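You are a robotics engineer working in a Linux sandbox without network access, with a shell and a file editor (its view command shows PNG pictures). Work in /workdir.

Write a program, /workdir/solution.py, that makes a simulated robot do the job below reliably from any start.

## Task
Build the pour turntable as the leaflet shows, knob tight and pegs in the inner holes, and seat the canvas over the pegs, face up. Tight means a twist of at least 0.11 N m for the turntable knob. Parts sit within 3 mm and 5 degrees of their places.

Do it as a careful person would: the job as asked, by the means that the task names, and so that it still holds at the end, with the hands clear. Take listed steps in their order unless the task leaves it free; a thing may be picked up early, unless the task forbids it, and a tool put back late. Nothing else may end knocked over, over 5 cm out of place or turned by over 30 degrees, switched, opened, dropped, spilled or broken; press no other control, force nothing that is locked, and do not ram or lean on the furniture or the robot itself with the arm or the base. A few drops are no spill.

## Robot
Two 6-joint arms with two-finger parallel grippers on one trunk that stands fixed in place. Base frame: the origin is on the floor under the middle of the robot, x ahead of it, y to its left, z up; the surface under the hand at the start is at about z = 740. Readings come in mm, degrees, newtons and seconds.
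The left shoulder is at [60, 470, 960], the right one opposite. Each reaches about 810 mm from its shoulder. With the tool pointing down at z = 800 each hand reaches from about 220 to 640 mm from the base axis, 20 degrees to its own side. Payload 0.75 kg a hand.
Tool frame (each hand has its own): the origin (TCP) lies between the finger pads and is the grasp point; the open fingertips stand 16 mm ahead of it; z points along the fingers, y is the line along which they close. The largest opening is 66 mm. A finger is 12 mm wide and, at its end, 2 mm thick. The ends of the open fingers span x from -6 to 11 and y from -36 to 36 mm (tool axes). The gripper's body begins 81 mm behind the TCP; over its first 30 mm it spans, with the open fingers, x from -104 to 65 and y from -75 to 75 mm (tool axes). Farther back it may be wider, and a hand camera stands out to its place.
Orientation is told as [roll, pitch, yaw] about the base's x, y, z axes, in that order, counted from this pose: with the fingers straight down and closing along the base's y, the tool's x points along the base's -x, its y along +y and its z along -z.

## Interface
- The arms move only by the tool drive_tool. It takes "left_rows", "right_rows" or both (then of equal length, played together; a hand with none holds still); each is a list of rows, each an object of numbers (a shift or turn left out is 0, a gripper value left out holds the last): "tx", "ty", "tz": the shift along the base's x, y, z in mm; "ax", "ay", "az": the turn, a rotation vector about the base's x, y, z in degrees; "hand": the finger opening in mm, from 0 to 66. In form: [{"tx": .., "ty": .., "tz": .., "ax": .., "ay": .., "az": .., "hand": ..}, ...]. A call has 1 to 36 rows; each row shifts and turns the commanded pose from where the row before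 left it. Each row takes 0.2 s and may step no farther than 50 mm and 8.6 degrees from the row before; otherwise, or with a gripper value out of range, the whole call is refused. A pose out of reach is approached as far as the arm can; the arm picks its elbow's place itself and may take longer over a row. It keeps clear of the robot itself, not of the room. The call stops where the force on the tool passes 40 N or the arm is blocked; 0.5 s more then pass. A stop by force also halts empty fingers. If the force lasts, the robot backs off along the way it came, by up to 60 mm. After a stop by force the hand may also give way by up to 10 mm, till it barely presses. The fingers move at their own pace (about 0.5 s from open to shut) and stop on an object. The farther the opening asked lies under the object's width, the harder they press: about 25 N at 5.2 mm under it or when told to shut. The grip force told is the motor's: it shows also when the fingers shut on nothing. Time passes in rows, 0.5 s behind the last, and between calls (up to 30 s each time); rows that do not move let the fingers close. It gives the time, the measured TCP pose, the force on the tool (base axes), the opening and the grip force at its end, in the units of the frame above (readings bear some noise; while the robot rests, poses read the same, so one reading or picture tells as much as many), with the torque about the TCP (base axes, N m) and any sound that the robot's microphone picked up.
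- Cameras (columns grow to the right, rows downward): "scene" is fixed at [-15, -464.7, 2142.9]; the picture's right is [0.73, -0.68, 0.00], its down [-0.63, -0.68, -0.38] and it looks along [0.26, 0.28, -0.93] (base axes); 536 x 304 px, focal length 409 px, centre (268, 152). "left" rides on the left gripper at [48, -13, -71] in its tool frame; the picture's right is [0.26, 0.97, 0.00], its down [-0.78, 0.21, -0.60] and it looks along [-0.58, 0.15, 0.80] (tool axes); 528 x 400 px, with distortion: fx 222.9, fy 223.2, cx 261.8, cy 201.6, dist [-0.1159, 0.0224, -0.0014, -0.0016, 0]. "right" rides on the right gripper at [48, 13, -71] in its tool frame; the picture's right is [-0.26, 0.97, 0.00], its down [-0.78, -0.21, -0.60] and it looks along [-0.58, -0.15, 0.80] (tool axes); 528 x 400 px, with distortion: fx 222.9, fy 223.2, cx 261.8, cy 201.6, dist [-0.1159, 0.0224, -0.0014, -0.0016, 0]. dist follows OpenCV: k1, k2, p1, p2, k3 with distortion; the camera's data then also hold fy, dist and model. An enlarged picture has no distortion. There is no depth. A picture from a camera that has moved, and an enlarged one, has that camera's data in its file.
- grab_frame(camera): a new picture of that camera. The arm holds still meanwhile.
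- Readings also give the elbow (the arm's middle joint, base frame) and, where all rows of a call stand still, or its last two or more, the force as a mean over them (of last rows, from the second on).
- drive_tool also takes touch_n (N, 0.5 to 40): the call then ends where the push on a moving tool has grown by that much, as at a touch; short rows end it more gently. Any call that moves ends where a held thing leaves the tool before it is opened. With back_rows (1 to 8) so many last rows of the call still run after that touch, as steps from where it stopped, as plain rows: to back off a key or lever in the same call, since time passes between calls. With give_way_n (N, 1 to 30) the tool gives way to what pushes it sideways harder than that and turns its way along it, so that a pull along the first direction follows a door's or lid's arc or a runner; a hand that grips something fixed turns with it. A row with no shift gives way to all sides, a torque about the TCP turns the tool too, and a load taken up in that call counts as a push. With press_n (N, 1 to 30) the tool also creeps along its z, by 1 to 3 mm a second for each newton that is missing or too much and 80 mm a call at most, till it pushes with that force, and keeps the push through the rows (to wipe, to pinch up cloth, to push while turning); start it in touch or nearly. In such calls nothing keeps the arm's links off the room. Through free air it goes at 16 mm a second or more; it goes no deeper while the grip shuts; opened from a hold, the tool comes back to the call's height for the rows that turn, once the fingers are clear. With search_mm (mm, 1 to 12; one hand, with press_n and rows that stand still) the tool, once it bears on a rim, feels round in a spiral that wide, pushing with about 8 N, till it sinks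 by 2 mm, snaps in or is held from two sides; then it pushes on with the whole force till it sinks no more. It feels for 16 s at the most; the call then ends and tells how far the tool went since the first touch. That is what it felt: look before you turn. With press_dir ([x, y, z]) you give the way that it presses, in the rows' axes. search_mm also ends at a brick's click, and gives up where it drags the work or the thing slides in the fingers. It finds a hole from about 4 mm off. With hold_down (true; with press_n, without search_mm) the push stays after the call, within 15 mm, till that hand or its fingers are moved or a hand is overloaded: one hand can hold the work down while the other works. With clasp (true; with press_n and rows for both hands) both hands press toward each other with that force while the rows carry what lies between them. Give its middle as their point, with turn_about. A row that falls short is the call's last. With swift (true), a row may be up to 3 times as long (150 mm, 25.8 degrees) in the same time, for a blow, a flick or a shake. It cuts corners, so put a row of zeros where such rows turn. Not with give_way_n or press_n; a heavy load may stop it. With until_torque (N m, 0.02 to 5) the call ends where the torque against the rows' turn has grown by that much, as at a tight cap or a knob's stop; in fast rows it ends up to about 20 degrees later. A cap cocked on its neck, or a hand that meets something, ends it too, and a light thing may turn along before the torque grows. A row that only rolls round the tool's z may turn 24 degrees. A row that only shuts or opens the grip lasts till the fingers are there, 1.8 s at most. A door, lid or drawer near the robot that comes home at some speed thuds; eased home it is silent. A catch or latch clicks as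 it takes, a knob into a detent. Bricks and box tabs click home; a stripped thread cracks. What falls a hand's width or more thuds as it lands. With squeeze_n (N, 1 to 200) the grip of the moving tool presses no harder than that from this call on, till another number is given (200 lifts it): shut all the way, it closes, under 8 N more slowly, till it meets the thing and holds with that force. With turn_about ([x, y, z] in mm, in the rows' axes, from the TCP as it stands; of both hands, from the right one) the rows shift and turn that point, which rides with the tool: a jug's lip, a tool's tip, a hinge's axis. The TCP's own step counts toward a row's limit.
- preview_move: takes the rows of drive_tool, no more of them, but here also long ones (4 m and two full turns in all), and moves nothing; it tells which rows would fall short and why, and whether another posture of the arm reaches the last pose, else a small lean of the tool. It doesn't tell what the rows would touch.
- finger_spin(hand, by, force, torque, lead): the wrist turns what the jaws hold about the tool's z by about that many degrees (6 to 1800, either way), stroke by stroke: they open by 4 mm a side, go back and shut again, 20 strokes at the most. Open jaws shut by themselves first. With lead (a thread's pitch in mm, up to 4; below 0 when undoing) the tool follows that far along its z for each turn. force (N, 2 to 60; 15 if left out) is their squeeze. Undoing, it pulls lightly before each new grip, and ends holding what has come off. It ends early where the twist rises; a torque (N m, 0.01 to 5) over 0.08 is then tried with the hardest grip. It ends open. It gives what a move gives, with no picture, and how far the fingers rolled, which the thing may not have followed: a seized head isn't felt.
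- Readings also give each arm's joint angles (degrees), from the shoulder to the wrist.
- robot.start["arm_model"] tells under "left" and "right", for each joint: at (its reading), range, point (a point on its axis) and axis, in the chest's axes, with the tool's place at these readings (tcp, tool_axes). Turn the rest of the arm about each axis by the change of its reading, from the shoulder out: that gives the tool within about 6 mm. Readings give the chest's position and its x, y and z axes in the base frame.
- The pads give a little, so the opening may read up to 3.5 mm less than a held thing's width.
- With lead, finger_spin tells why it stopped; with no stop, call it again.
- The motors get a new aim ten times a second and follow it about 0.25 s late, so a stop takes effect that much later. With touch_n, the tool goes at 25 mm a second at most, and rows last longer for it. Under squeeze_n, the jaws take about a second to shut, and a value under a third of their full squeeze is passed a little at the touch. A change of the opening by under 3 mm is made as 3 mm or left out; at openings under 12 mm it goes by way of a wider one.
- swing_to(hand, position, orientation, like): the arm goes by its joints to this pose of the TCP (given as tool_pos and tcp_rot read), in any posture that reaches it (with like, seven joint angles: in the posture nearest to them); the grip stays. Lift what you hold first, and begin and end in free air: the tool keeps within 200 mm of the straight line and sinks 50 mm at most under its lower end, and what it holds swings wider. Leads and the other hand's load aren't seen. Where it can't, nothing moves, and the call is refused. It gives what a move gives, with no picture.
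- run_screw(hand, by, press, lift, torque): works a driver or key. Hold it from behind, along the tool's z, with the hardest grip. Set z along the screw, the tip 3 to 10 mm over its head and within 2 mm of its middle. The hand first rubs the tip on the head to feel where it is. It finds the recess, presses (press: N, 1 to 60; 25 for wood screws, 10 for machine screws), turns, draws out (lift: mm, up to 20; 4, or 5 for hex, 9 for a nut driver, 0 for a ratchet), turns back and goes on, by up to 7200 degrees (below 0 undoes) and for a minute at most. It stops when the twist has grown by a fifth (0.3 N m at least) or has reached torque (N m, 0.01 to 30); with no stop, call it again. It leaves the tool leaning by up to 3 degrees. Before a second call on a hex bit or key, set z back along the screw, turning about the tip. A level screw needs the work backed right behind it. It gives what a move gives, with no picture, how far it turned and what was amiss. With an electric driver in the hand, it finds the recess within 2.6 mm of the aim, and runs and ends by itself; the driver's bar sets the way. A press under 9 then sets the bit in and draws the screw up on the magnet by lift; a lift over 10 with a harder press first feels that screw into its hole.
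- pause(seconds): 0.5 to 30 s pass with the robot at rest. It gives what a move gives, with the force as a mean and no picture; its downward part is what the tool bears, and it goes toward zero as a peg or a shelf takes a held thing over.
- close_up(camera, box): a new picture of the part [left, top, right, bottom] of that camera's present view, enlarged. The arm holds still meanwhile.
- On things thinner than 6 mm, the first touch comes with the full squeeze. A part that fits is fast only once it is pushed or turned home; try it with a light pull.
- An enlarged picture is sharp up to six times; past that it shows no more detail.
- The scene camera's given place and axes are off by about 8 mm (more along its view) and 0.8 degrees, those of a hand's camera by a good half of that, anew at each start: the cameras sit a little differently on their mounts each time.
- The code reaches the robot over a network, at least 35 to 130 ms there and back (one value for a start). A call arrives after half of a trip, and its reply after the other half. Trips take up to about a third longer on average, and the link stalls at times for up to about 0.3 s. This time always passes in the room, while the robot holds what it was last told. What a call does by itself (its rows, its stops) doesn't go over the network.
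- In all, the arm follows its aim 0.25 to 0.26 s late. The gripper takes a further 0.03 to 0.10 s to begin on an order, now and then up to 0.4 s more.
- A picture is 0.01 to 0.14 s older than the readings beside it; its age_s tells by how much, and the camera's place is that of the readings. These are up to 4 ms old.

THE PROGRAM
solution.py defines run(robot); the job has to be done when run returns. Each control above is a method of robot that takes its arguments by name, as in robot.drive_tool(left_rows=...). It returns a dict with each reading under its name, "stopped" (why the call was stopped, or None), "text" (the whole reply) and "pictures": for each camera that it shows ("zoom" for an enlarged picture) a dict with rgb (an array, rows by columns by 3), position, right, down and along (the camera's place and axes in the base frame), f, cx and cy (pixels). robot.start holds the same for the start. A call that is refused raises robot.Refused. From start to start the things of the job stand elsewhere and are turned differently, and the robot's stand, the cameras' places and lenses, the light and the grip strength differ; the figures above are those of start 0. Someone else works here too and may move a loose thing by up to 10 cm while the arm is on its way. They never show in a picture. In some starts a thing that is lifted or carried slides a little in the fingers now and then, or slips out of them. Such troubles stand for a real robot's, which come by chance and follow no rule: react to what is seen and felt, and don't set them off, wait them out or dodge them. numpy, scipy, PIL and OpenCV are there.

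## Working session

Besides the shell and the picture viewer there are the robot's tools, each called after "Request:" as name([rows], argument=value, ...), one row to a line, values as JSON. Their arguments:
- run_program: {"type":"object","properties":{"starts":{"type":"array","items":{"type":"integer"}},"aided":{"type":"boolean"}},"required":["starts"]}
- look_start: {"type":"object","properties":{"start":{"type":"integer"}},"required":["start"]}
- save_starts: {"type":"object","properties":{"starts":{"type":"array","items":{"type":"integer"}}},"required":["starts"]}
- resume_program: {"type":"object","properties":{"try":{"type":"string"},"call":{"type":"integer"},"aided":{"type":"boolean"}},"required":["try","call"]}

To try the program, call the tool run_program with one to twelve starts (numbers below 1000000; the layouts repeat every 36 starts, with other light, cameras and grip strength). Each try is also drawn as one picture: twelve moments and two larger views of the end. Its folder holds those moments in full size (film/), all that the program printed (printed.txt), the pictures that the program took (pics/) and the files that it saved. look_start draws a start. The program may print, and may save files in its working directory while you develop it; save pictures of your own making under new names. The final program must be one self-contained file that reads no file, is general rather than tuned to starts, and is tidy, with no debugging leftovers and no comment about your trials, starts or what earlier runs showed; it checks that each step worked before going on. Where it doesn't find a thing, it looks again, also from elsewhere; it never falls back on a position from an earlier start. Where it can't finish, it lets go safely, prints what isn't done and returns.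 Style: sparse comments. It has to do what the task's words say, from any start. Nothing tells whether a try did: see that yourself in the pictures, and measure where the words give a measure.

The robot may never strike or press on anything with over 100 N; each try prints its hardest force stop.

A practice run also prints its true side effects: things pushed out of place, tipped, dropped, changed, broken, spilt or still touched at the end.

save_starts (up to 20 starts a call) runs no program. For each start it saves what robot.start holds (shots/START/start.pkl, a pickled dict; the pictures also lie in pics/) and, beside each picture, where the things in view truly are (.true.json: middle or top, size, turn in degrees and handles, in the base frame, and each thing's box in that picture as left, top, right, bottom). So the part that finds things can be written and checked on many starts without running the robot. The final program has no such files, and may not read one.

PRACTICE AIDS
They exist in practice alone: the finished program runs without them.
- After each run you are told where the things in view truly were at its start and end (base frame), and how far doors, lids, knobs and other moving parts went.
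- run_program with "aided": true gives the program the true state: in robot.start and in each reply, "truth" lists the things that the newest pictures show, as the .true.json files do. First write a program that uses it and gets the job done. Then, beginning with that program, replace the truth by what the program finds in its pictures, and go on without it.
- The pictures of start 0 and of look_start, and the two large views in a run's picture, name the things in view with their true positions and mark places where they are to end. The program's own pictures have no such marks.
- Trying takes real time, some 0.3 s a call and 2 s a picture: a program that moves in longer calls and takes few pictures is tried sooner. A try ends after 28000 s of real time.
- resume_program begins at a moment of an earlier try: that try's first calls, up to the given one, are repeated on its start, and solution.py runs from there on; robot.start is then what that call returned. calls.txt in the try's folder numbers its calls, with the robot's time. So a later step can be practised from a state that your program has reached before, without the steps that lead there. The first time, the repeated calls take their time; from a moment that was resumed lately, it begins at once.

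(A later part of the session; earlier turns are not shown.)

```bash
cd /workdir; cat dev/kin.py dev/elib.py dev/vis.py dev/layout.py
```

```text
import numpy as np
from scipy.spatial.transform import Rotation as Ro
def Rx(a): c,s=np.cos(a),np.sin(a); return np.array([[1,0,0],[0,c,-s],[0,s,c]])
def Ry(a): c,s=np.cos(a),np.sin(a); return np.array([[c,0,s],[0,1,0],[-s,0,c]])
def Rz(a): c,s=np.cos(a),np.sin(a); return np.array([[c,-s,0],[s,c,0],[0,0,1]])
FL=np.array([[0,0,1],[0,1,0],[-1,0,0.]])
SH={'left':np.array([60,470,960.]),'right':np.array([60,-470,960.])}
L1=np.hypot(60,300); A1=np.arctan2(60,300); L2=300.; L3=200.
def fk(h,q,jac=False):
    R1=Rz(q[0]); R2=R1@Ry(q[1]); e=SH[h]+R2@[60,0,300]
    R3=R2@Ry(q[2]-np.pi/2); w=e+R3[:,0]*L2
    R4=R3@Rx(q[3]); R5=R4@Ry(q[4]); R6=R5@Rx(q[5]); p=w+R6[:,0]*L3
    if jac:
        ax=np.array([R1[:,2],R1[:,1],R1[:,1],R3[:,0],R4[:,1],R5[:,0]]); o=np.array([SH[h],SH[h],e,w,w,w])
        return p,R6@FL,np.vstack([np.cross(ax,p-o).T,ax.T])
    return p,R6@FL
def ik(h,p,R,near=None):
    w=p-L3*R[:,2]-SH[h]; d=np.linalg.norm(w)
    if d>L1+L2-0.01 or d<50: return None
    q0=np.arctan2(w[1],w[0]); el=np.arctan2(np.hypot(w[0],w[1]),w[2])
    q1=el-np.arccos((L1*L1+d*d-L2*L2)/(2*L1*d))-A1
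    q2=np.pi-np.arccos((L1*L1+L2*L2-d*d)/(2*L1*L2))+A1
    M=(Rz(q0)@Ry(q1+q2-np.pi/2)).T@R@FL.T
    out=[]
    for s in (1,-1):
        q4=s*np.arccos(np.clip(M[0,0],-1,1))
        out.append(np.array([q0,q1,q2,np.arctan2(s*M[1,0],-s*M[2,0]),q4,np.arctan2(s*M[0,1],s*M[0,2])]))
    if near is None: return out[0]
    return min(out,key=lambda q:np.abs(q-near).sum())
def joints(h,r):
    q=np.radians(np.array(r[h+'_joint angles']))[[0,1,3,4,5,6]]
    return q*([1,1,1,1,1,1] if h=='right' else [-1,1,1,-1,1,-1])
import numpy as np, pickle, time, os
from scipy.spatial.transform import Rotation as Ro
np.set_printoptions(precision=2, suppress=True, linewidth=200)
D0 = np.diag([-1., 1., -1.])
def rot(rpy): return Ro.from_euler('xyz', rpy, degrees=True).as_matrix() @ D0
class E:
    def __init__(s, robot):
        s.r = robot; s.last = dict(robot.start); s.log = []; s.n = 0
        s.cmd = {h: s.pose(h) for h in ('left', 'right')}
    def pose(s, h): return np.array(s.last[h + '_tool_pos'], float), rot(s.last[h + '_tcp_rot'])
    def call(s, name, tag='', **k):
        r = getattr(s.r, name)(**k); s.n += 1
        s.last.update({a: b for a, b in r.items()})
        s.log.append((s.n, name, tag, k, r))
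        return r
    def goto(s, h, p, rpy=None, hand=None, step=30., quiet=False, **k):
        p0, R0 = s.cmd[h]; p = np.array(p, float)
        R = R0 if rpy is None else (rot(rpy) if np.shape(rpy) == (3,) else rpy)
        rv = Ro.from_matrix(R @ R0.T).as_rotvec(degrees=True); d = p - p0
        n = int(max(1, np.ceil(np.linalg.norm(d) / step), np.ceil(np.linalg.norm(rv) / 8)))
        row = dict(zip(('tx', 'ty', 'tz', 'ax', 'ay', 'az'), map(float, np.r_[d, rv] / n)))
        if hand is not None: row['hand'] = hand
        while n > 0:
            r = s.call('drive_tool', **{h + '_rows': [row] * min(n, 36)}, **k); n -= 36
        s.cmd[h] = (p, R)
        if not quiet: s.show(h)
        return r
    def show(s, h):
        p, R = s.pose(h); pc, Rc = s.cmd[h]
        print(s.n, h, 'cmd', pc, 'err', p - pc, 'rerr', Ro.from_matrix(R @ Rc.T).as_rotvec(degrees=True), 'F', s.last[h + '_ft_force'], 'w', s.last[h + '_width'], s.last['stopped'], 't', s.last['clock'])
    def zoom(s, cam, P, half, tag=''):
        if cam == 'scene': c = s.r.start['pictures']['scene']; pos, M = c['position'], np.array([c['right'], c['down'], c['along']]); dist = np.zeros(5)
        else:
            p, R = s.pose(cam); sg = 1 if cam == 'right' else -1
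            pos = p + R @ [48, 13 * sg, -71]; c = s.r.start['pictures'][cam]; dist = c['dist']
            M = np.array([[-.256 * sg, .967, 0], [-.776, -.206 * sg, -.596], [-.576, -.153 * sg, .803]]) @ R.T
        v = M @ (np.array(P) - pos); x = v[:2] / v[2]; r2 = x @ x
        u = x * (1 + dist[0] * r2 + dist[1] * r2 * r2) * c['f'] + [c['cx'], c['cy']]
        H, W = c['rgb'].shape[:2]; hw = np.array([half, half * H / W])
        u = np.clip(u, hw, [W, H] - hw)
        return s.call('close_up', tag, camera=cam, box=[float(a) for a in np.r_[u - hw, u + hw]])
    def save(s): pickle.dump((s.r.start, s.log), open('log.pkl', 'wb'))
import numpy as np, cv2
from scipy.spatial.transform import Rotation as Ro
from scipy.ndimage import map_coordinates

def pose(R=np.eye(3), p=(0, 0, 0)):
    T = np.eye(4); T[:3, :3] = R; T[:3, 3] = p; return T
def inv(T): return pose(T[:3, :3].T, -T[:3, :3].T @ T[:3, 3])
def app(T, P): return np.asarray(P, float) @ T[:3, :3].T + T[:3, 3]
def rv(v): return cv2.Rodrigues(np.asarray(v, float))[0]

class Pic:
    def __init__(s, d):
        s.rgb = np.asarray(d['rgb']); s.h, s.w = s.rgb.shape[:2]
        s.f = np.array([d['f'], d.get('fy', d['f'])]); s.c = np.array([d['cx'], d['cy']])
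        s.dist = np.asarray(d.get('dist', np.zeros(5)), float)
        U, _, V = np.linalg.svd(np.array([d['right'], d['down'], d['along']]).T)
        s.T = pose(U @ V, d['position'])
        s.img = cv2.GaussianBlur(np.sqrt(s.rgb.astype(np.float32) + 4), (0, 0), 0.8)
    def project(s, P):
        x = P[..., :2] / np.maximum(P[..., 2:], 1.)
        if s.dist.any():
            k1, k2, p1, p2 = s.dist[:4]; r2 = np.minimum((x * x).sum(-1, keepdims=True), 4.); a, b = x[..., :1], x[..., 1:]
            x = x * (1 + k1 * r2 + k2 * r2 * r2) + np.concatenate([2 * p1 * a * b + p2 * (r2 + 2 * a * a), p1 * (r2 + 2 * b * b) + 2 * p2 * a * b], -1)
        return x * s.f + s.c - 0.5
    def sample(s, uv):
        uv = uv.astype(np.float32)
        return cv2.remap(s.img, uv[..., 0], uv[..., 1], cv2.INTER_CUBIC, borderMode=cv2.BORDER_REPLICATE)

def circle(r, z, n=60, c=(0, 0)):
    a = np.arange(n) * 2 * np.pi / n; o = np.zeros(n)
    return np.c_[c[0] + r * np.cos(a), c[1] + r * np.sin(a), o + z], np.c_[-np.sin(a), np.cos(a), o]
def line(a, b, n):
    a, b = np.array(a, float), np.array(b, float); t = (np.arange(n)[:, None] + .5) / n
    return a + t * (b - a), np.tile((b - a) / np.linalg.norm(b - a), (n, 1))
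def flanks(r, z0, z1, eye, n=10):
    d = np.hypot(*eye[:2])
    if d < r * 1.05: return np.zeros((0, 3)), np.zeros((0, 3))
    a0, da = np.arctan2(eye[1], eye[0]), np.arccos(r / d)
    L = [line([r * np.cos(a), r * np.sin(a), z0], [r * np.cos(a), r * np.sin(a), z1], n) for a in (a0 - da, a0 + da)]
    return np.vstack([l[0] for l in L]), np.vstack([l[1] for l in L])
def hits_cyl(eye, P, r, z0, z1):
    d = P - eye; a = (d[:, :2] ** 2).sum(1) + 1e-9; b = d[:, :2] @ eye[:2]; c = eye[:2] @ eye[:2] - r * r
    q = b * b - a * c; sq = np.sqrt(np.maximum(q, 0)); dz = np.where(np.abs(d[:, 2]) < 1e-9, 1e-9, d[:, 2])
    ta, tb = (z0 - eye[2]) / dz, (z1 - eye[2]) / dz
    lo = np.maximum(np.maximum((-b - sq) / a, np.minimum(ta, tb)), 0); hi = np.minimum(np.minimum((-b + sq) / a, np.maximum(ta, tb)), 1)
    return (q > 0) & (hi > lo)

def edges(pic, uv, nrm, reach):
    t = np.arange(-reach - 2, reach + 2.01, 0.5); tan = nrm[:, ::-1] * [1, -1]
    prof = sum(pic.sample(uv[:, None] + t[None, :, None] * nrm[:, None] + k * tan[:, None]) for k in (-1.5, 0, 1.5)) / 3
    g = np.linalg.norm(prof[:, 2:] - prof[:, :-2], axis=2); t = t[1:-1]
    peak = (g[:, 1:-1] >= g[:, :-2]) & (g[:, 1:-1] > g[:, 2:])
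    sc = np.where(peak, np.sqrt(g[:, 1:-1]) * np.exp(-0.5 * (t[1:-1] / (0.8 * reach)) ** 2), 0)
    i = sc.argmax(1) + 1; k = np.arange(len(uv)); a, b, c = g[k, i - 1], g[k, i], g[k, i + 1]
    return t[i] + 0.25 * (a - c) / np.minimum(a - 2 * b + c, -1e-6), np.where(sc.max(1) > 0, b, 0)

def normals(pic, C, D):
    uv = pic.project(C); t = pic.project(C + 0.05 * D) - uv; t /= np.linalg.norm(t, axis=1, keepdims=True) + 1e-12
    return uv, t[:, ::-1] * [1, -1]
def inside(pic, uv, m=3): return (uv[:, 0] > m) & (uv[:, 1] > m) & (uv[:, 0] < pic.w - 1 - m) & (uv[:, 1] < pic.h - 1 - m)

def fit(pic, T, model, reaches=(25, 15, 10, 6, 4, 3, 2), prior=(0.1, 0.1, 1e-3, 20, 20, 20), mask=None):
    T0 = T.copy(); x = np.zeros(6); W = np.diag(1 / np.array(prior) ** 2)
    at = lambda x: T0 @ pose(rv(x[:3]), x[3:])
    for reach in reaches:
        T = at(x); P, D = model(inv(T)[:3, 3])
        uv, n = normals(pic, app(T, P), D @ T[:3, :3].T); ok = inside(pic, uv)
        if mask is not None: ok[ok] &= ~mask[uv[ok, 1].astype(int), uv[ok, 0].astype(int)]
        P, uv, n = P[ok], uv[ok], n[ok]
        off, g = edges(pic, uv, n, reach); tgt = uv + off[:, None] * n
        for it in range(4):
            res = lambda x: ((pic.project(app(at(x), P)) - tgt) * n).sum(1)
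            r = res(x); J = np.array([(res(x + e * 1e-4) - r) / 1e-4 for e in np.eye(6)]).T
            sg = max(0.35, reach / 6 / (1 + it)); w = np.clip(g / 0.25, 0, 1) / (1 + (r / sg) ** 2) / sg ** 2
            H = J.T @ (w[:, None] * J) + W; x = x - np.linalg.solve(H, J.T @ (w * r) + W @ x)
    return at(x), dict(P=P, tgt=tgt, n=n, r=r, g=g, cov=np.linalg.inv(H))

def overlay(pic, T, model, info=None, k=2):
    im = cv2.resize(np.ascontiguousarray(pic.rgb[..., ::-1]), None, fx=k, fy=k, interpolation=cv2.INTER_CUBIC)
    P, D = model(inv(T)[:3, 3])
    for u in pic.project(app(T, P)): cv2.circle(im, tuple(((u + .5) * k * 16 - 8).astype(int).tolist()), 16, (0, 0, 255), -1, cv2.LINE_AA, 4)
    return im

def hits_box(eye, P, lo, hi):
    d = P - eye; d = np.where(np.abs(d) < 1e-9, 1e-9, d); a, b = (lo - eye) / d, (hi - eye) / d
    return np.minimum(np.maximum(a, b).min(1), 1) > np.maximum(np.minimum(a, b).max(1), 0)

class Shape:
    """rings: (r, z, pad, n, cx, cy); cyls: (r, z0, z1); boxes: (lo, hi); lines: (a, b, n)"""
    def __init__(s, rings=(), sides=(), cyls=(), boxes=(), lines=()):
        s.sides, s.cyls, s.boxes = sides, cyls, [(np.array(a, float), np.array(b, float)) for a, b in boxes]
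        L = [circle(r[0], r[1], r[3], r[4:] or (0, 0)) for r in rings] + [line(*l) for l in lines]
        s.P, s.D = np.vstack([l[0] for l in L]), np.vstack([l[1] for l in L])
        s.pad = np.concatenate([np.full(r[3], float(r[2])) for r in rings] + [np.zeros(l[2]) for l in lines])
    def hides(s, eye, P, m=0.25):
        h = np.zeros(len(P), bool)
        for r, z0, z1 in s.cyls: h |= hits_cyl(eye, P, r - m, z0 + m, z1 - m)
        for lo, hi in s.boxes: h |= hits_box(eye, P, lo + m, hi - m)
        return h
    def all(s, eye):
        n = np.cross(s.D, s.P - eye); n /= np.linalg.norm(n, axis=1, keepdims=True)
        out = np.c_[s.P[:, :2], 0 * s.pad]; out /= np.linalg.norm(out, axis=1, keepdims=True) + 1e-9; out[:, 2] = np.sign(s.pad)
        P = s.P + (np.abs(s.pad) * np.sign((n * out).sum(1)))[:, None] * n
        ok = (s.pad == 0) | (np.abs((n * out).sum(1)) > 0.95)
        L = [(P, s.D)] + [flanks(r, a, b, eye, k) for r, a, b, k in s.sides]
        P = np.vstack([l[0] for l in L]); ok = np.r_[ok, np.ones(len(P) - len(ok), bool)]
        return P, np.vstack([l[1] for l in L]), ok & ~s.hides(eye, P)
    def __call__(s, eye):
        P, D, ok = s.all(eye); return P[ok], D[ok]

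def coarse(pic, T, model, reach, scales=(0.94, 0.97, 1, 1.03, 1.06), step=2, mask=None):
    img = cv2.GaussianBlur(cv2.resize(pic.img, None, fx=1 / step, fy=1 / step, interpolation=cv2.INTER_AREA), (0, 0), 0.8)
    gx, gy = (cv2.Sobel(img, cv2.CV_32F, a, 1 - a) / 8 for a in (1, 0))
    a, b, c = (gx * gx).sum(2), (gx * gy).sum(2), (gy * gy).sum(2); K = 12; maps = []
    m = int(reach / step) + 1; H, W = a.shape; pad = m + 200
    for k in range(K):
        u, v = np.cos(k * np.pi / K), np.sin(k * np.pi / K)
        al = np.sqrt(np.maximum(a * u * u + 2 * b * u * v + c * v * v, 0)); ac = np.sqrt(np.maximum(a + c - al * al, 0))
        g = np.maximum(al - 1.5 * ac, 0); g = g / (g + 0.25)
        if mask is not None: g[mask[::step, ::step][:H, :W]] = 0.15
        maps.append(np.pad(g, pad, constant_values=0.15))
    P, D = model(inv(T)[:3, 3]); mid = app(T, P).mean(0); best = (-1,)
    for sc in scales:
        Ts = pose(T[:3, :3], T[:3, 3] + mid * (sc - 1)); uv, n = normals(pic, app(Ts, P), D @ T[:3, :3].T)
        ij = np.round((uv + .5) / step - .5).astype(int) + pad; k = np.round(np.arctan2(n[:, 1], n[:, 0]) / np.pi * K).astype(int) % K
        S = np.zeros((2 * m + 1, 2 * m + 1), np.float32)
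        for (i, j), kk in zip(ij, k):
            S += maps[kk][j - m:j + m + 1, i - m:i + m + 1] if m <= i < W + 2 * pad - m and m <= j < H + 2 * pad - m else 0.15
        j, i = np.unravel_index(S.argmax(), S.shape)
        if S[j, i] / len(P) > best[0]: best = (S[j, i] / len(P), Ts, (np.array([i, j]) - m) * step / pic.f * mid[2] * sc)
    Ts = best[1].copy(); Ts[:2, 3] += best[2]
    return Ts, best[0]

def bundle(views, make, G, free, iters=4, prior=(0.1, 0.1, 1e-3, 20, 20, 20)):
    G = dict(G)
    for it in range(iters):
        A = np.zeros((len(free),) * 2); b = np.zeros(len(free)); M = make(G); Ms = [make({**G, k: G[k] + 1e-2}) for k in free]
        for v in views:
            pic, mask = v['pic'], v['mask']
            T, info = fit(pic, v['T'], M, (6, 4, 3, 2), prior, mask); v['T'] = T; v['info'] = info
            eye = inv(T)[:3, 3]; P, D, ok = M.all(eye); uv, n = normals(pic, app(T, P), D @ T[:3, :3].T); ok &= inside(pic, uv)
            ok[ok] &= ~mask[uv[ok, 1].astype(int), uv[ok, 0].astype(int)]
            uv, n = uv[ok], n[ok]; off, g = edges(pic, uv, n, 4 if it < iters - 2 else 2.5)
            d = lambda T, P: ((pic.project(app(T, P[ok])) - uv) * n).sum(1)
            Jp = np.array([d(T @ pose(rv(e[:3] * 1e-4), e[3:] * 1e-4), P) / 1e-4 for e in np.eye(6)]).T
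            Jg = np.array([d(T, m.all(eye)[0]) / 1e-2 if len(m.all(eye)[0]) == len(P) else 0 * off for m in Ms]).T
            w = (np.clip(g / 0.25, 0, 1) / (1 + (off / (2. if it < iters - 2 else 0.7)) ** 2))[:, None]
            Hi = np.linalg.inv(Jp.T @ (w * Jp) + np.diag(0.1 / np.array(prior) ** 2)); C = Jg.T @ (w * Jp)
            A += Jg.T @ (w * Jg) - C @ Hi @ C.T; b += Jg.T @ (w[:, 0] * off) - C @ Hi @ Jp.T @ (w[:, 0] * off)
        for k, x in zip(free, np.linalg.solve(A + np.eye(len(free)) * 1., b)): G[k] += x
    print({k: round(float(G[k]), 2) for k in free}, 'med', np.round([np.median(np.abs(v['info']['r'])) for v in views], 2))
    return G
def dark(pic, t=45): return cv2.dilate(cv2.morphologyEx((cv2.blur(pic.rgb.max(2), (3, 3)) < t).astype(np.uint8), cv2.MORPH_OPEN, np.ones((15, 15))), np.ones((9, 9))) > 0
import json, glob, numpy as np, cv2, sys
def things(s):
    out=[]
    for f in glob.glob(f'/workdir/shots/{s}/pics/*.true.json'):
        for t in json.load(open(f))['things']:
            if not any(o['name']==t['name'] and o['centre']==t['centre'] for o in out): out.append(t)
    return out
if __name__=='__main__':
    tiles=[]; k=0.3
    col={'turntable base':(140,120,40),'thrust bearing':(160,160,160),'turntable hub':(30,110,240),'blue turntable arm':(230,80,0),'silver turntable arm':(150,150,150),'brass collar':(0,190,220),'canvas peg':(200,0,200),'class canvas':(100,100,100),'turntable knob':(0,0,0),'turntable leaflet':(0,160,0)}
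    for s in range(24):
        im=np.full((220,390,3),255,np.uint8)
        P=lambda x,y:(int((600-y)*k),int((860-x)*k))
        for y in (470,-470): cv2.circle(im,P(60,y),int(590*k),(200,220,255),1)
        line=f'{s}:'
        for t in things(s):
            x,y,z=t['centre']; n=t['name']
            if 'arm' in n or 'class' in n or 'leaf' in n:
                a=np.radians(t['yaw']); u=np.array([np.cos(a),np.sin(a)]); v=np.array([-u[1],u[0]])
                cv2.polylines(im,[np.array([P(*(np.array([x,y])+i*u*t['size'][0]/2+j*v*t['size'][1]/2)) for i,j in ((1,1),(1,-1),(-1,-1),(-1,1))])],True,col[n],2)
            else: cv2.circle(im,P(x,y),int(t['size'][0]/2*k),(0,0,255) if t['tilt'] else col[n],-1)
            if t['tilt']: line+=f' TILT {n} {t["centre"]} {t["yaw"]} {t["tilt"]}'
            if n=='turntable base': line+=f' base {x,y} R {np.hypot(x-60,y+470):.0f} L {np.hypot(x-60,y-470):.0f}'
            if n=='class canvas': line+=f' canvas {x,y} {t["yaw"]}'
        print(line, 'pegs',sum(t['name']=='canvas peg' for t in things(s)))
        cv2.putText(im,str(s),(3,15),0,.5,(0,0,0)); cv2.rectangle(im,(0,0),(389,219),(0,0,0)); tiles.append(im)
    cv2.imwrite('view/a.png',np.vstack([np.hstack(tiles[i:i+4]) for i in range(0,24,4)]))
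```

```bash
cd /workdir; cat dev/v2.py dev/v5.py dev/v6.py dev/c1.py dev/rect.py dev/mont.py; python3 dev/layout.py
```

```text
import sys; sys.path.insert(0,'dev')
from rect import *
G=dict(zd=23.,fil=3.,rb=15.,zb=28.,rs=5.,zs=91.,rt=3.,zt=100.,zf=0.,zb0=23.,rd=80.)
def mk(G):
    f=G['fil']
    return Shape(rings=[(80-f,G['zd']-f,f,120),(80-f,G['zf']+f,-f,120),(G['rb'],G['zb'],0,40),(G['rb'],G['zb0'],0,40),(G['rt'],G['zt'],0,24),(G['rs'],G['zs'],0,24)],
      sides=[(G['rs'],28,88,15),(80,4,16,3)],cyls=[(80-f*.3,f*.3,G['zd']-f*.3),(G['rb'],10,G['zb']),(G['rs'],20,G['zs']),(4,88,98.8)])
B=pose(p=(501,-198,740))
views=[]
for pic in pics('006_start0','pose')+pics('007_start0')[:1]+pics('006_start0','pre')[:1]:
    mask=dark(pic,55); best=None
    for tx in (-.05,0,.05):
      for ty in (-.05,0,.05):
        T,sc=coarse(pic,inv(pic.T)@B@pose(rv([tx,ty,0])),mk(G),50,mask=mask)
        if best is None or sc>best[0]: best=(sc,T)
    T,info=fit(pic,best[1],mk(G),(10,6,4,3),mask=mask)
    views.append(dict(pic=pic,mask=mask,T=T))
G=bundle(views,mk,G,['zd','rb','zb','zb0','rs','zs','rt','zf'],6)
for v in views: W=v['pic'].T@v['T']; print(W[:3,3],np.degrees(W[:2,2]))
cv2.imwrite('view/a.png',tile([overlay(views[j]['pic'],views[j]['T'],mk(G),k=1) for j in (0,11,13,18)],2))
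pickle.dump(G,open('dev/Gbase.pkl','wb'))
from kin import *
st,log=pickle.load(open('runs/006_start0/log.pkl','rb'))
out=[]; last=None; W=None
for n,name,tag,k,r in log:
    if name!='close_up': last=r; continue
    if tag[0] not in 'jp': continue
    pic=Pic(r['pictures']['zoom']); mask=dark(pic,55); best=None
    for tx in (-.05,0,.05):
      for ty in (-.05,0,.05):
        T,sc=coarse(pic,inv(pic.T)@B@pose(rv([tx,ty,0])),mk(G),50,mask=mask)
        if best is None or sc>best[0]: best=(sc,T)
    T,info=fit(pic,best[1],mk(G),(10,6,4,3,2),mask=mask)
    out.append((n,tag,pic.T,T,last))
pickle.dump(out,open('dev/obs0.pkl','wb'))
import sys; sys.path.insert(0,'dev')
from rect import *
from scipy.optimize import least_squares
def mount(h):
    s=1 if h=='right' else -1
    U,_,V=np.linalg.svd(np.array([[-.256*s,.967,0],[-.776,-.2055*s,-.597],[-.5765,-.1528*s,.8028]]).T); return pose(U@V,(48,12.7*s,-70.8))
# per finger: far tip x, near tip x, far edge slope x,y ; outer edge: t, slope x,y
g0=np.array([-3,9,-.33,.04,2,.3,.28,0]*2,float)
def flines(g,w,h):
    L=[]
    for s,(xa,xb,fx,fy,t,ox,oy,dy) in zip((-1,1),g.reshape(2,8)):
        y=w/2+dy
        L+=[line((xa+1,s*y,16),(xb-1,s*y,16),6),line((xa+fx*2,s*(y+fy*2),14),(xa+fx*30,s*(y+fy*30),-14),14),line((xb+ox*2,s*(y+t+oy*2),14),(xb+ox*25,s*(y+t+oy*25),-9),14)]
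    return np.vstack([l[0] for l in L]),np.vstack([l[1] for l in L])
views=[]; cams=[]
for s in (0,1,2,3,5,7):
    st,log=pickle.load(open(f'runs/008_start{s}/log.pkl','rb'))
    for h in ('right','left'):
        for n,name,tag,k,r in log:
            if name!='close_up': last=r; continue
            if tag=='f'+h:
                pic=Pic(r['pictures']['zoom']); pic.img=cv2.GaussianBlur(np.minimum(pic.img,9.),(0,0),.3)
                views.append(dict(pic=pic,w=last[h+'_width'],h=h,c=len(cams)))
        cams.append(h)
X=np.zeros((len(cams),6)); g=g0.copy()
Tc=lambda c,X: inv(mount(cams[c])@pose(rv(X[c,:3]),X[c,3:]))
for c,h in enumerate(cams):
    v=views[4*c]; T,sc=coarse(v['pic'],Tc(c,X),lambda e:flines(g,v['w'],h),50,scales=np.arange(.88,1.13,.02)); X[c,3:]=(inv(mount(h))@inv(T))[:3,3]
for reach in (14,10,8,6,4,3,2):
    for v in views:
        P,D=flines(g,v['w'],v['h']); T=Tc(v['c'],X); uv,n=normals(v['pic'],app(T,P),D@T[:3,:3].T); off,gg=edges(v['pic'],uv,n,reach)
        v.update(t=uv+off[:,None]*n,n=n,wt=np.clip(gg/.4,0,1)*inside(v['pic'],uv))
    def res(x):
        g=x[:16]; X=x[16:].reshape(-1,6)
        r=[((v['pic'].project(app(Tc(v['c'],X),flines(g,v['w'],v['h'])[0]))-v['t'])*v['n']).sum(1)*v['wt'] for v in views]
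        r=np.concatenate(r); r=r/np.sqrt(np.sqrt(1+(r/(reach/6))**2))
        return np.r_[r,(X/[.008,.008,.008,4,4,4]).ravel(),(g-g0)/np.tile([5,5,1,1,2,1,1,1],2)]
    s=least_squares(res,np.r_[g,X.ravel()],max_nfev=4); g=s.x[:16]; X=s.x[16:].reshape(-1,6)
print(g.reshape(2,8).round(3).tolist(),np.median(np.abs(s.fun))); print(np.c_[np.degrees(X[:,:3]),X[:,3:]])
cv2.imwrite('view/a.png',tile([overlay(views[i]['pic'],Tc(views[i]['c'],X),lambda e:flines(g,views[i]['w'],''),k=1)[60:300] for i in (0,3,12,15,17,22)],3))
import sys; sys.path.insert(0,'dev')
from rect import *
def armshape(G,blue):
    n=G['n']; zc=6 if blue else 12; W=10
    lines=[]
    for s in (-1,1):
        for t in (-1,1):
            lines+=[((s*n,t*W,12),(s*130,t*W,12),24),((s*n,t*W,0),(s*130,t*W,0),8)]
        lines+=[((s*130,-W,12),(s*130,W,12),6),((s*n,-W,12),(s*n,W,12),8),((-n,s*W,zc),(n,s*W,zc),6)]
    return Shape(rings=[(G['rc'],zc,0,24)]+[(G['rh'],12,0,16,s*G[k],0) for s in (-1,1) for k in ('h1','h2')],lines=lines,
      boxes=[((n,-W,0),(130,W,12)),((-130,-W,0),(-n,W,12)),((-n-1,-W,zc-6),(n+1,W,zc))])
def hub(G):
    a,b=G['la'],G['lb']; lines=[]; boxes=[]
    for s in (-1,1):
        for t in (-1,1):
            c=[(s*a,t*a),(s*b,t*a),(s*b,t*b),(s*a,t*b)]
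            lines+=[((*c[i],G['zl']),(*c[i-1],G['zl']),3) for i in range(4)]
            boxes.append(((min(s*a,s*b),min(t*a,t*b),20),(max(s*a,s*b),max(t*a,t*b),G['zl'])))
    return Shape(rings=[(55,G['zf'],0,80),(55,0,0,60),(G['rb'],G['zb'],0,50),(G['rb'],G['zf'],0,30),(G['rc'],G['zb'],0,24)],sides=[(G['rb'],12,24,4),(55,1,7,2)],cyls=[(55,0,G['zf']),(G['rb'],0,G['zb'])],lines=lines,boxes=boxes)
def peg(G):
    return Shape(rings=[(G['r']-.8,G['z1']-.8,.8,40),(G['r'],G['z0'],0,40),(G['rp'],G['z2'],0,16),(G['rp'],G['z1'],0,16),(G['rs'],1,0,12)],sides=[(G['r'],13,31,8),(G['rp'],35,39,3),(G['rs'],2,9,4)],cyls=[(G['r']-.2,G['z0'],G['z1']),(G['rp'],30,G['z2']),(G['rs'],0,12),(2,39,42)])
def go(name,mk,G,free,items,reach=120):
    views=[]
    for pic,p,yaw in items:
        mask=dark(pic,35); best=None
        for dy in (-6,-3,0,3,6):
            T,sc=coarse(pic,inv(pic.T)@pose(rv([0,0,np.radians(yaw+dy)]),p),mk(G),reach,scales=np.arange(.88,1.15,.02),mask=mask)
            if best is None or sc>best[0]: best=(sc,T)
        T,info=fit(pic,best[1],mk(G),(10,6,4,3),mask=mask,prior=(.05,.05,.05,20,20,20)); views.append(dict(pic=pic,mask=mask,T=T))
    G=bundle(views,mk,G,free,6,prior=(.02,.02,.02,20,20,20))
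    return [overlay(v['pic'],v['T'],mk(G),k=1) for v in views]
a=pics('007_start0'); b=pics('004_start0'); ims=[]
G=dict(n=10.4,rc=5.5,rh=4.3,h1=95.,h2=120.)
ims+=go('blue',lambda G:armshape(G,1),G,list(G),[(a[9],(374,-481,740),-96),(b[3],(374,-481,740),-96)],60)[:1]
ims+=go('silver',lambda G:armshape(G,0),G,list(G),[(a[10],(279,-153,740),94),(b[7],(279,-153,740),94)],60)[:1]
G=dict(zf=9.,rb=28.,zb=27.,rc=5.5,la=11.,lb=19.,zl=33.)
ims+=go('hub',hub,G,['zf','rb','zb','rc','la','lb'],[(b[6],(489,-374,740),75),(a[3],(489,-374,740),75),(pics('008_start0','fright')[0],(489,-374,740),75)])[:2]
G=dict(r=11.5,z0=10.,z1=34.,z2=40.,rp=4.,rs=4.)
ims+=go('peg',peg,G,['z0','z1','z2','rp','rs'],[(a[11],(390,360,740),0),(a[14],(285,185,745),0)],200)
cv2.imwrite('view/a.png',tile(ims,3))
import sys; sys.path.insert(0,'dev')
from rect import *
from kin import *
from scipy.optimize import least_squares
obs=pickle.load(open('dev/obs0.pkl','rb')); h='right'
Ms=[inv(pose(rot(l[h+'_tcp_rot']),l[h+'_tool_pos']))@Tc for n,tag,Tc,T,l in obs]
M=pose(Ro.from_matrix([m[:3,:3] for m in Ms]).mean().as_matrix(),np.mean([m[:3,3] for m in Ms],0)); np.set_printoptions(precision=4); print(M, np.std([m[:3,3] for m in Ms],0)); np.set_printoptions(precision=2)
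Q=[]
for n,tag,Tc,T,l in obs:
    Tt=Tc@inv(M); Q.append(ik(h,Tt[:3,3],Tt[:3,:3],joints(h,l)))
def grav(q):
    p,R,J=fk(h,q,True); e=SH[h]+Rz(q[0])@Ry(q[1])@[60,0,300]; w=p-200*R[:,2]; hand=p-120*R[:,2]-20*R[:,0]
    o=[SH[h],SH[h],e,w,w,w]; tau=np.zeros(6)
    for c,m,upto in (((SH[h]+e)/2+(e-SH[h])*.2,.8,2),((e+w)/2,.7,3),(hand,.8,6)):
        for j in range(upto): tau[j]+=J[3:,j]@np.cross(c-o[j],[0,0,-9.81*m])/1000
    return tau
GT=[grav(q) for q in Q]
def res(x,mode):
    r=[]
    for (n,tag,Tc,T,l),q,g in zip(obs,Q,GT):
        dq=np.radians(x[:6]+(x[15:21]*g if mode else 0)); p,R=fk(h,q+dq)
        W=pose(R,p)@M@pose(rv(np.radians(x[6:9])),x[9:12])@T
        r.append(np.r_[app(W,[0,0,100])-[501,-198,840]-x[12:15],np.degrees(W[:2,2])*2])
    return np.array(r)
for mode in (0,1):
    sig=np.r_[[2]*6,[.4]*3,[3]*3,[.3,.3,.1],[2]*6]
    s=least_squares(lambda x:np.r_[res(x,mode).ravel(),0.5*x/sig],np.zeros(21),loss='soft_l1')
    print('dq',s.x[:6],'cam',s.x[6:12],'B',s.x[12:15],'comp',s.x[15:]); r=res(s.x,mode); print('rms',r.std(0))
for k in range(6): print(f'j{k}',r[8*k:8*k+8,:3].T.round(1).tolist())
print(r[48:].T)
import sys; sys.path.insert(0,'dev')
from elib import *
from vis import *
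def rect(pic,O,u,v,ur,vr,k,grid=5):
    a,b=np.meshgrid(np.arange(ur[0],ur[1],1/k),np.arange(vr[1],vr[0],-1/k))
    P=np.array(O)+a[...,None]*np.array(u)+b[...,None]*np.array(v)
    uv=pic.project(app(inv(pic.T),P)).astype(np.float32)
    im=cv2.remap(np.ascontiguousarray(pic.rgb[...,::-1]),uv[...,0],uv[...,1],cv2.INTER_CUBIC)
    im=(255*(im/255.)**.7).astype(np.uint8); o=im.copy()
    for x in range(int(np.ceil(ur[0]/grid))*grid,int(ur[1]),grid):
        X=int(round((x-ur[0])*k)); cv2.line(o,(X,0),(X,im.shape[0]),(0,255,255)); 
        if x%(2*grid)==0: cv2.putText(im,str(x),(X+1,10),0,.35,(0,0,255)); cv2.putText(o,str(x),(X+1,10),0,.35,(0,0,255))
    for y in range(int(np.ceil(vr[0]/grid))*grid,int(vr[1]),grid):
        Y=int(round((vr[1]-y)*k)); cv2.line(o,(0,Y),(im.shape[1],Y),(0,255,255)); cv2.putText(im,str(y),(0,Y-1),0,.35,(0,0,255)); cv2.putText(o,str(y),(0,Y-1),0,.35,(0,0,255))
    return cv2.addWeighted(im,.7,o,.3,0)
def siderect(pic,O,ur,vr,k,grid=5):
    d=np.array(O)-pic.T[:3,3]; d[2]=0; d/=np.linalg.norm(d)
    return rect(pic,O,[d[1],-d[0],0],[0,0,1],ur,vr,k,grid)
def tile(ims,cols):
    w=max(i.shape[1] for i in ims); h=max(i.shape[0] for i in ims)
    ims=[cv2.copyMakeBorder(i,0,h-i.shape[0],0,w-i.shape[1],0) for i in ims]
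    while len(ims)%cols: ims.append(ims[0]*0)
    return np.vstack([np.hstack(ims[i:i+cols]) for i in range(0,len(ims),cols)])
def pics(run,tag=None):
    st,log=pickle.load(open(f'runs/{run}/log.pkl','rb'))
    return [Pic(r['pictures']['zoom']) for n,name,t,k,r in log if name=='close_up' and (tag is None or t==tag)]
if __name__=='__main__':
    p=pics('007_start0')
    ims=[siderect(p[1],[501,-198,740],(-25,5),(75,115),10),siderect(p[2],[501,-198,740],(-30,20),(15,55),10),siderect(p[3],[489,-374,740],(-70,60),(-5,50),4),siderect(p[11],[390,360,740],(-5,45),(-5,60),7),siderect(p[14],[285,185,740],(-15,35),(0,65),7)]
    q=pics('007_start2'); ims.append(q[4].rgb[...,::-1])
    cv2.imwrite('view/a.png',tile(ims,3))
import sys
from PIL import Image, ImageDraw
def mont(files, out, cols=2, scale=1.0, rot=0):
    ims=[Image.open(f).convert('RGB') for f in files]
    if rot: ims=[i.rotate(rot,expand=True) for i in ims]
    ims=[i.resize((int(i.width*scale),int(i.height*scale)),Image.LANCZOS) for i in ims]
    w=max(i.width for i in ims); h=max(i.height for i in ims)
    rows=(len(ims)+cols-1)//cols
    M=Image.new('RGB',(w*cols,h*rows))
    d=ImageDraw.Draw(M)
    for k,i in enumerate(ims):
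        M.paste(i,((k%cols)*w,(k//cols)*h))
        d.text(((k%cols)*w+3,(k//cols)*h+3),'/'.join(files[k].split('/')[-3::2])[-32:],fill=(255,255,0))
    M.save(out)
if __name__=='__main__':
    out=sys.argv[1]; cols=int(sys.argv[2]); scale=float(sys.argv[3]); 
    mont(sys.argv[4:],out,cols,scale)
0: base (501.0, -198.0) R 518 L 800 canvas (465.0, 160.0) -90.0 pegs 4
1: base (393.0, 32.0) R 602 L 550 canvas (415.0, 260.0) -90.0 pegs 4
2: base (507.0, -143.0) R 554 L 759 TILT canvas peg [375.0, 215.0, 751.0] -91.0 90 canvas (515.0, 160.0) -90.0 pegs 4
3: base (601.0, -158.0) R 625 L 829 canvas (515.0, 160.0) -90.0 pegs 4
4: base (435.0, 68.0) R 656 L 550 canvas (415.0, 360.0) -90.0 pegs 2
5: base (450.0, -9.0) R 604 L 618 canvas (515.0, 310.0) -90.0 pegs 4
6: base (484.0, -90.0) R 569 L 702 canvas (515.0, 210.0) -90.0 pegs 4
7: base (480.0, 78.0) R 690 L 575 canvas (465.0, 310.0) -90.0 pegs 4
8: base (507.0, -11.0) R 641 L 657 canvas (415.0, 260.0) -90.0 pegs 4
9: base (567.0, -87.0) R 635 L 753 canvas (515.0, 210.0) -90.0 pegs 4
10: base (515.0, 8.0) R 660 L 648 canvas (465.0, 210.0) -90.0 pegs 4
11: base (425.0, 26.0) R 616 L 575 TILT canvas peg [287.0, 328.0, 751.0] 94.0 90 canvas (415.0, 260.0) -90.0 pegs 4
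12: base (560.0, -238.0) R 551 L 867 canvas (565.0, 210.0) -90.0 pegs 4
13: base (547.0, 26.0) R 695 L 659 canvas (465.0, 260.0) -90.0 pegs 4
14: base (341.0, 47.0) R 588 L 508 canvas (415.0, 360.0) -90.0 pegs 4
15: base (539.0, -18.0) R 659 L 684 TILT canvas peg [444.0, 179.0, 751.0] -92.0 90 canvas (565.0, 210.0) -90.0 pegs 4
16: base (577.0, 7.0) R 703 L 694 TILT canvas peg [282.0, 400.0, 751.0] -90.0 90 canvas (515.0, 310.0) -90.0 pegs 4
17: base (443.0, -101.0) R 532 L 688 canvas (465.0, 310.0) -90.0 pegs 4
18: base (590.0, -156.0) R 616 L 820 canvas (565.0, 160.0) -90.0 pegs 4
19: base (407.0, -21.0) R 567 L 601 canvas (465.0, 310.0) -90.0 pegs 4
20: base (454.0, -48.0) R 577 L 651 canvas (415.0, 260.0) -90.0 pegs 4
21: base (557.0, -82.0) R 631 L 743 TILT canvas peg [346.0, 176.0, 751.0] 91.0 90 canvas (465.0, 160.0) -90.0 pegs 4
22: base (390.0, -27.0) R 552 L 597 TILT canvas peg [359.0, 198.0, 751.0] -94.0 90 canvas (465.0, 210.0) -90.0 pegs 4
23: base (590.0, 23.0) R 724 L 693 canvas (515.0, 260.0) -90.0 pegs 4
```

View /workdir/view/a.png

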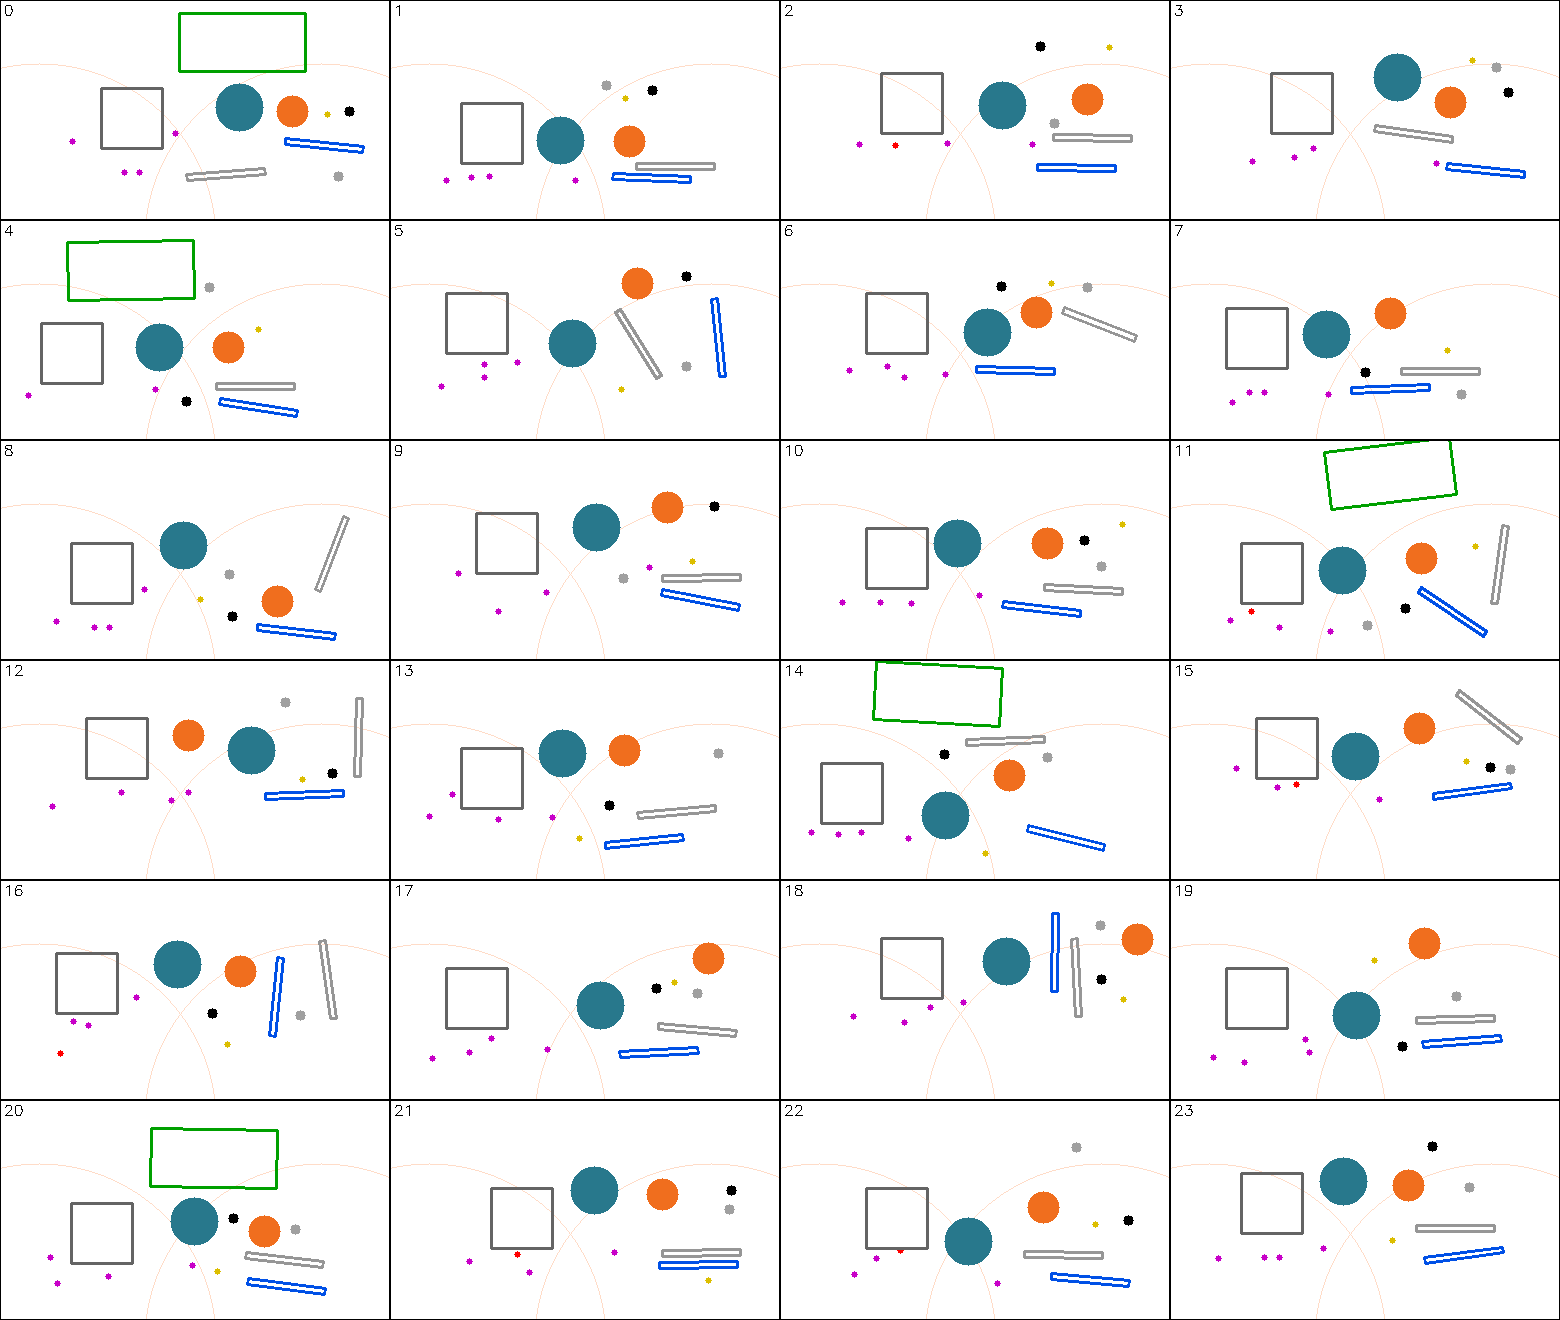

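```bash
cd /workdir; ls start0 start0/pics runs/004_start0 runs/004_start0/pics | head -80; cat shots/0/pics/*scene*.true.json | head -c 3000; python3 dev/mont.py view/a.png 2 1.3 start0/pics/000_scene.png start0/pics/000_right.png
```

```text
runs/004_start0:
calls.txt
film
film.png
log.pkl
pics
printed.txt
solution.py

runs/004_start0/pics:
000_left.json
000_left.png
000_right.json
000_right.png
000_scene.json
000_scene.png
009_scene.json
009_scene.png
010_zoom.json
010_zoom.png
011_zoom.json
011_zoom.png
014_right.json
014_right.png
015_zoom.json
015_zoom.png
020_right.json
020_right.png
021_zoom.json
021_zoom.png
026_right.json
026_right.png
027_zoom.json
027_zoom.png
032_right.json
032_right.png
033_zoom.json
033_zoom.png
037_right.json
037_right.png
038_zoom.json
038_zoom.png
044_right.json
044_right.png
045_zoom.json
045_zoom.png
048_right.json
048_right.png
049_zoom.json
049_zoom.png
050_zoom.json
050_zoom.png

start0:
pics

start0/pics:
000_left.json
000_left.png
000_right.json
000_right.png
000_scene.json
000_scene.png
{"time_s": 0.0, "things": [{"name": "turntable base", "centre": [501.0, -198.0, 790.0], "size": [160.0, 160.0, 100.0], "yaw": 95.0, "tilt": 0, "foot_top_z": [740.0, 840.0], "box": [300, 134, 340, 166]}, {"name": "thrust bearing", "centre": [273.0, -528.0, 746.0], "size": [34.0, 34.0, 12.0], "yaw": 94.0, "tilt": 0, "foot_top_z": [740.0, 752.0], "box": [340, 261, 351, 272]}, {"name": "turntable hub", "centre": [489.0, -374.0, 756.0], "size": [110.0, 110.0, 33.0], "yaw": 75.0, "tilt": 0, "foot_top_z": [740.0, 773.0], "box": [341, 176, 370, 206]}, {"name": "blue turntable arm", "centre": [374.0, -481.0, 746.0], "size": [260.0, 20.0, 12.0], "yaw": -96.0, "tilt": 0, "foot_top_z": [740.0, 752.0], "box": [329, 204, 384, 268]}, {"name": "silver turntable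 arm", "centre": [279.0, -153.0, 746.0], "size": [260.0, 20.0, 12.0], "yaw": 94.0, "tilt": 0, "foot_top_z": [740.0, 752.0], "box": [241, 161, 298, 213]}, {"name": "brass collar", "centre": [480.0, -493.0, 746.0], "size": [26.0, 26.0, 12.0], "yaw": 42.0, "tilt": 0, "foot_top_z": [740.0, 752.0], "box": [374, 212, 382, 220]}, {"name": "canvas peg", "centre": [390.0, 360.0, 762.0], "size": [23.0, 23.0, 44.0], "yaw": -59.0, "tilt": 0, "foot_top_z": [740.0, 784.0]}, {"name": "canvas peg", "centre": [285.0, 185.0, 767.0], "size": [23.0, 23.0, 44.0], "yaw": -90.0, "tilt": 0, "foot_top_z": [745.0, 789.0], "box": [205, 117, 212, 125]}, {"name": "canvas peg", "centre": [285.0, 135.0, 767.0], "size": [23.0, 23.0, 44.0], "yaw": -90.0, "tilt": 0, "foot_top_z": [745.0, 789.0], "box": [214, 125, 221, 134]}, {"name": "canvas peg", "centre": [415.0, 15.0, 762.0], "size": [23.0, 23.0, 44.0], "yaw": 83.0, "tilt": 0, "foot_top_z": [740.0, 784.0], "box": [262, 126, 268, 134]}, {"name": "class canvas", "centre": [465.0, 160.0, 793.0], "size": [203.0, 203.0, 17.0], "yaw": -90.0, "tilt": 0, "foot_top_z": [785.0, 802.0], "box": [224, 60, 286, 128]}, {"name": "turntable knob", "centre": [490.0, -566.0, 747.0], "size": [34.0, 34.0, 14.0], "yaw": 80.0, "tilt": 0, "foot_top_z": [740.0, 754.0], "box": [391, 224, 402, 235]}, {"name": "turntable leaflet", "centre": [719.0, -207.0, 873.0], "size": [420.0, 193.0, 265.0], "yaw": -90.0, "tilt": 0, "foot_top_z": [740.0, 1005.0], "box": [306, 37, 442, 174]}]}
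```

View /workdir/view/a.png

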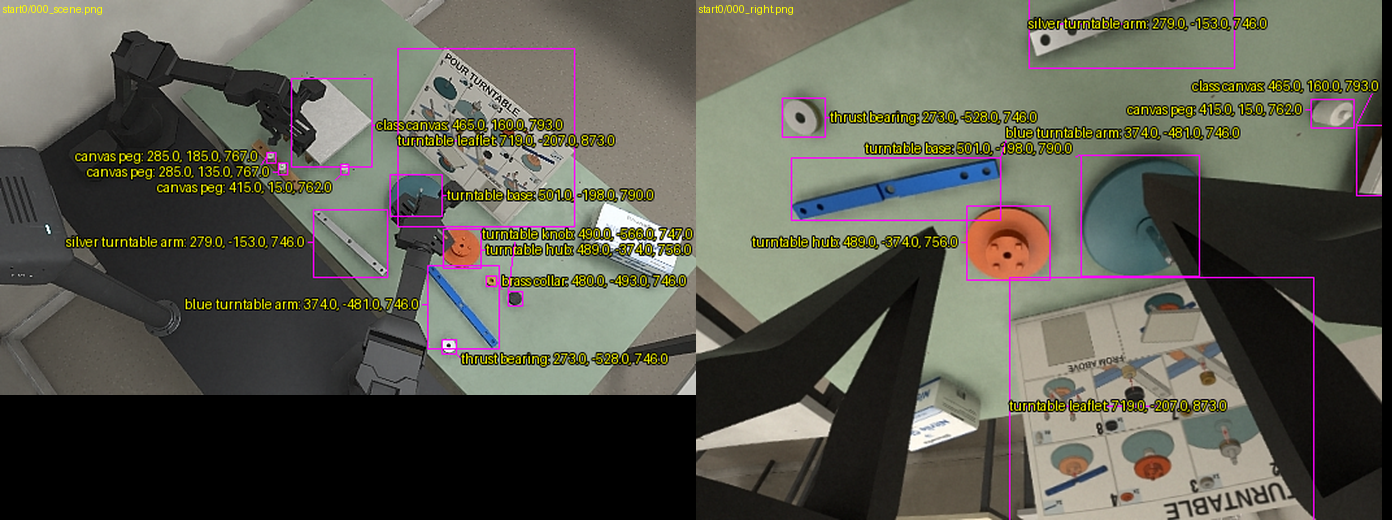

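```bash
cd /workdir; ls runs/003_start0/pics; python3 dev/mont.py view/a.png 2 1.3 runs/004_start0/pics/010_zoom.png runs/004_start0/pics/011_zoom.png runs/004_start0/pics/049_zoom.png runs/004_start0/pics/050_zoom.png
```

```text
000_left.json
000_left.png
000_right.json
000_right.png
000_scene.json
000_scene.png
001_zoom.json
001_zoom.png
002_zoom.json
002_zoom.png
003_zoom.json
003_zoom.png
004_zoom.json
004_zoom.png
005_zoom.json
005_zoom.png
006_zoom.json
006_zoom.png
007_zoom.json
007_zoom.png
008_zoom.json
008_zoom.png
009_zoom.json
009_zoom.png
010_zoom.json
010_zoom.png
011_zoom.json
011_zoom.png
012_zoom.json
012_zoom.png
013_zoom.json
013_zoom.png
```

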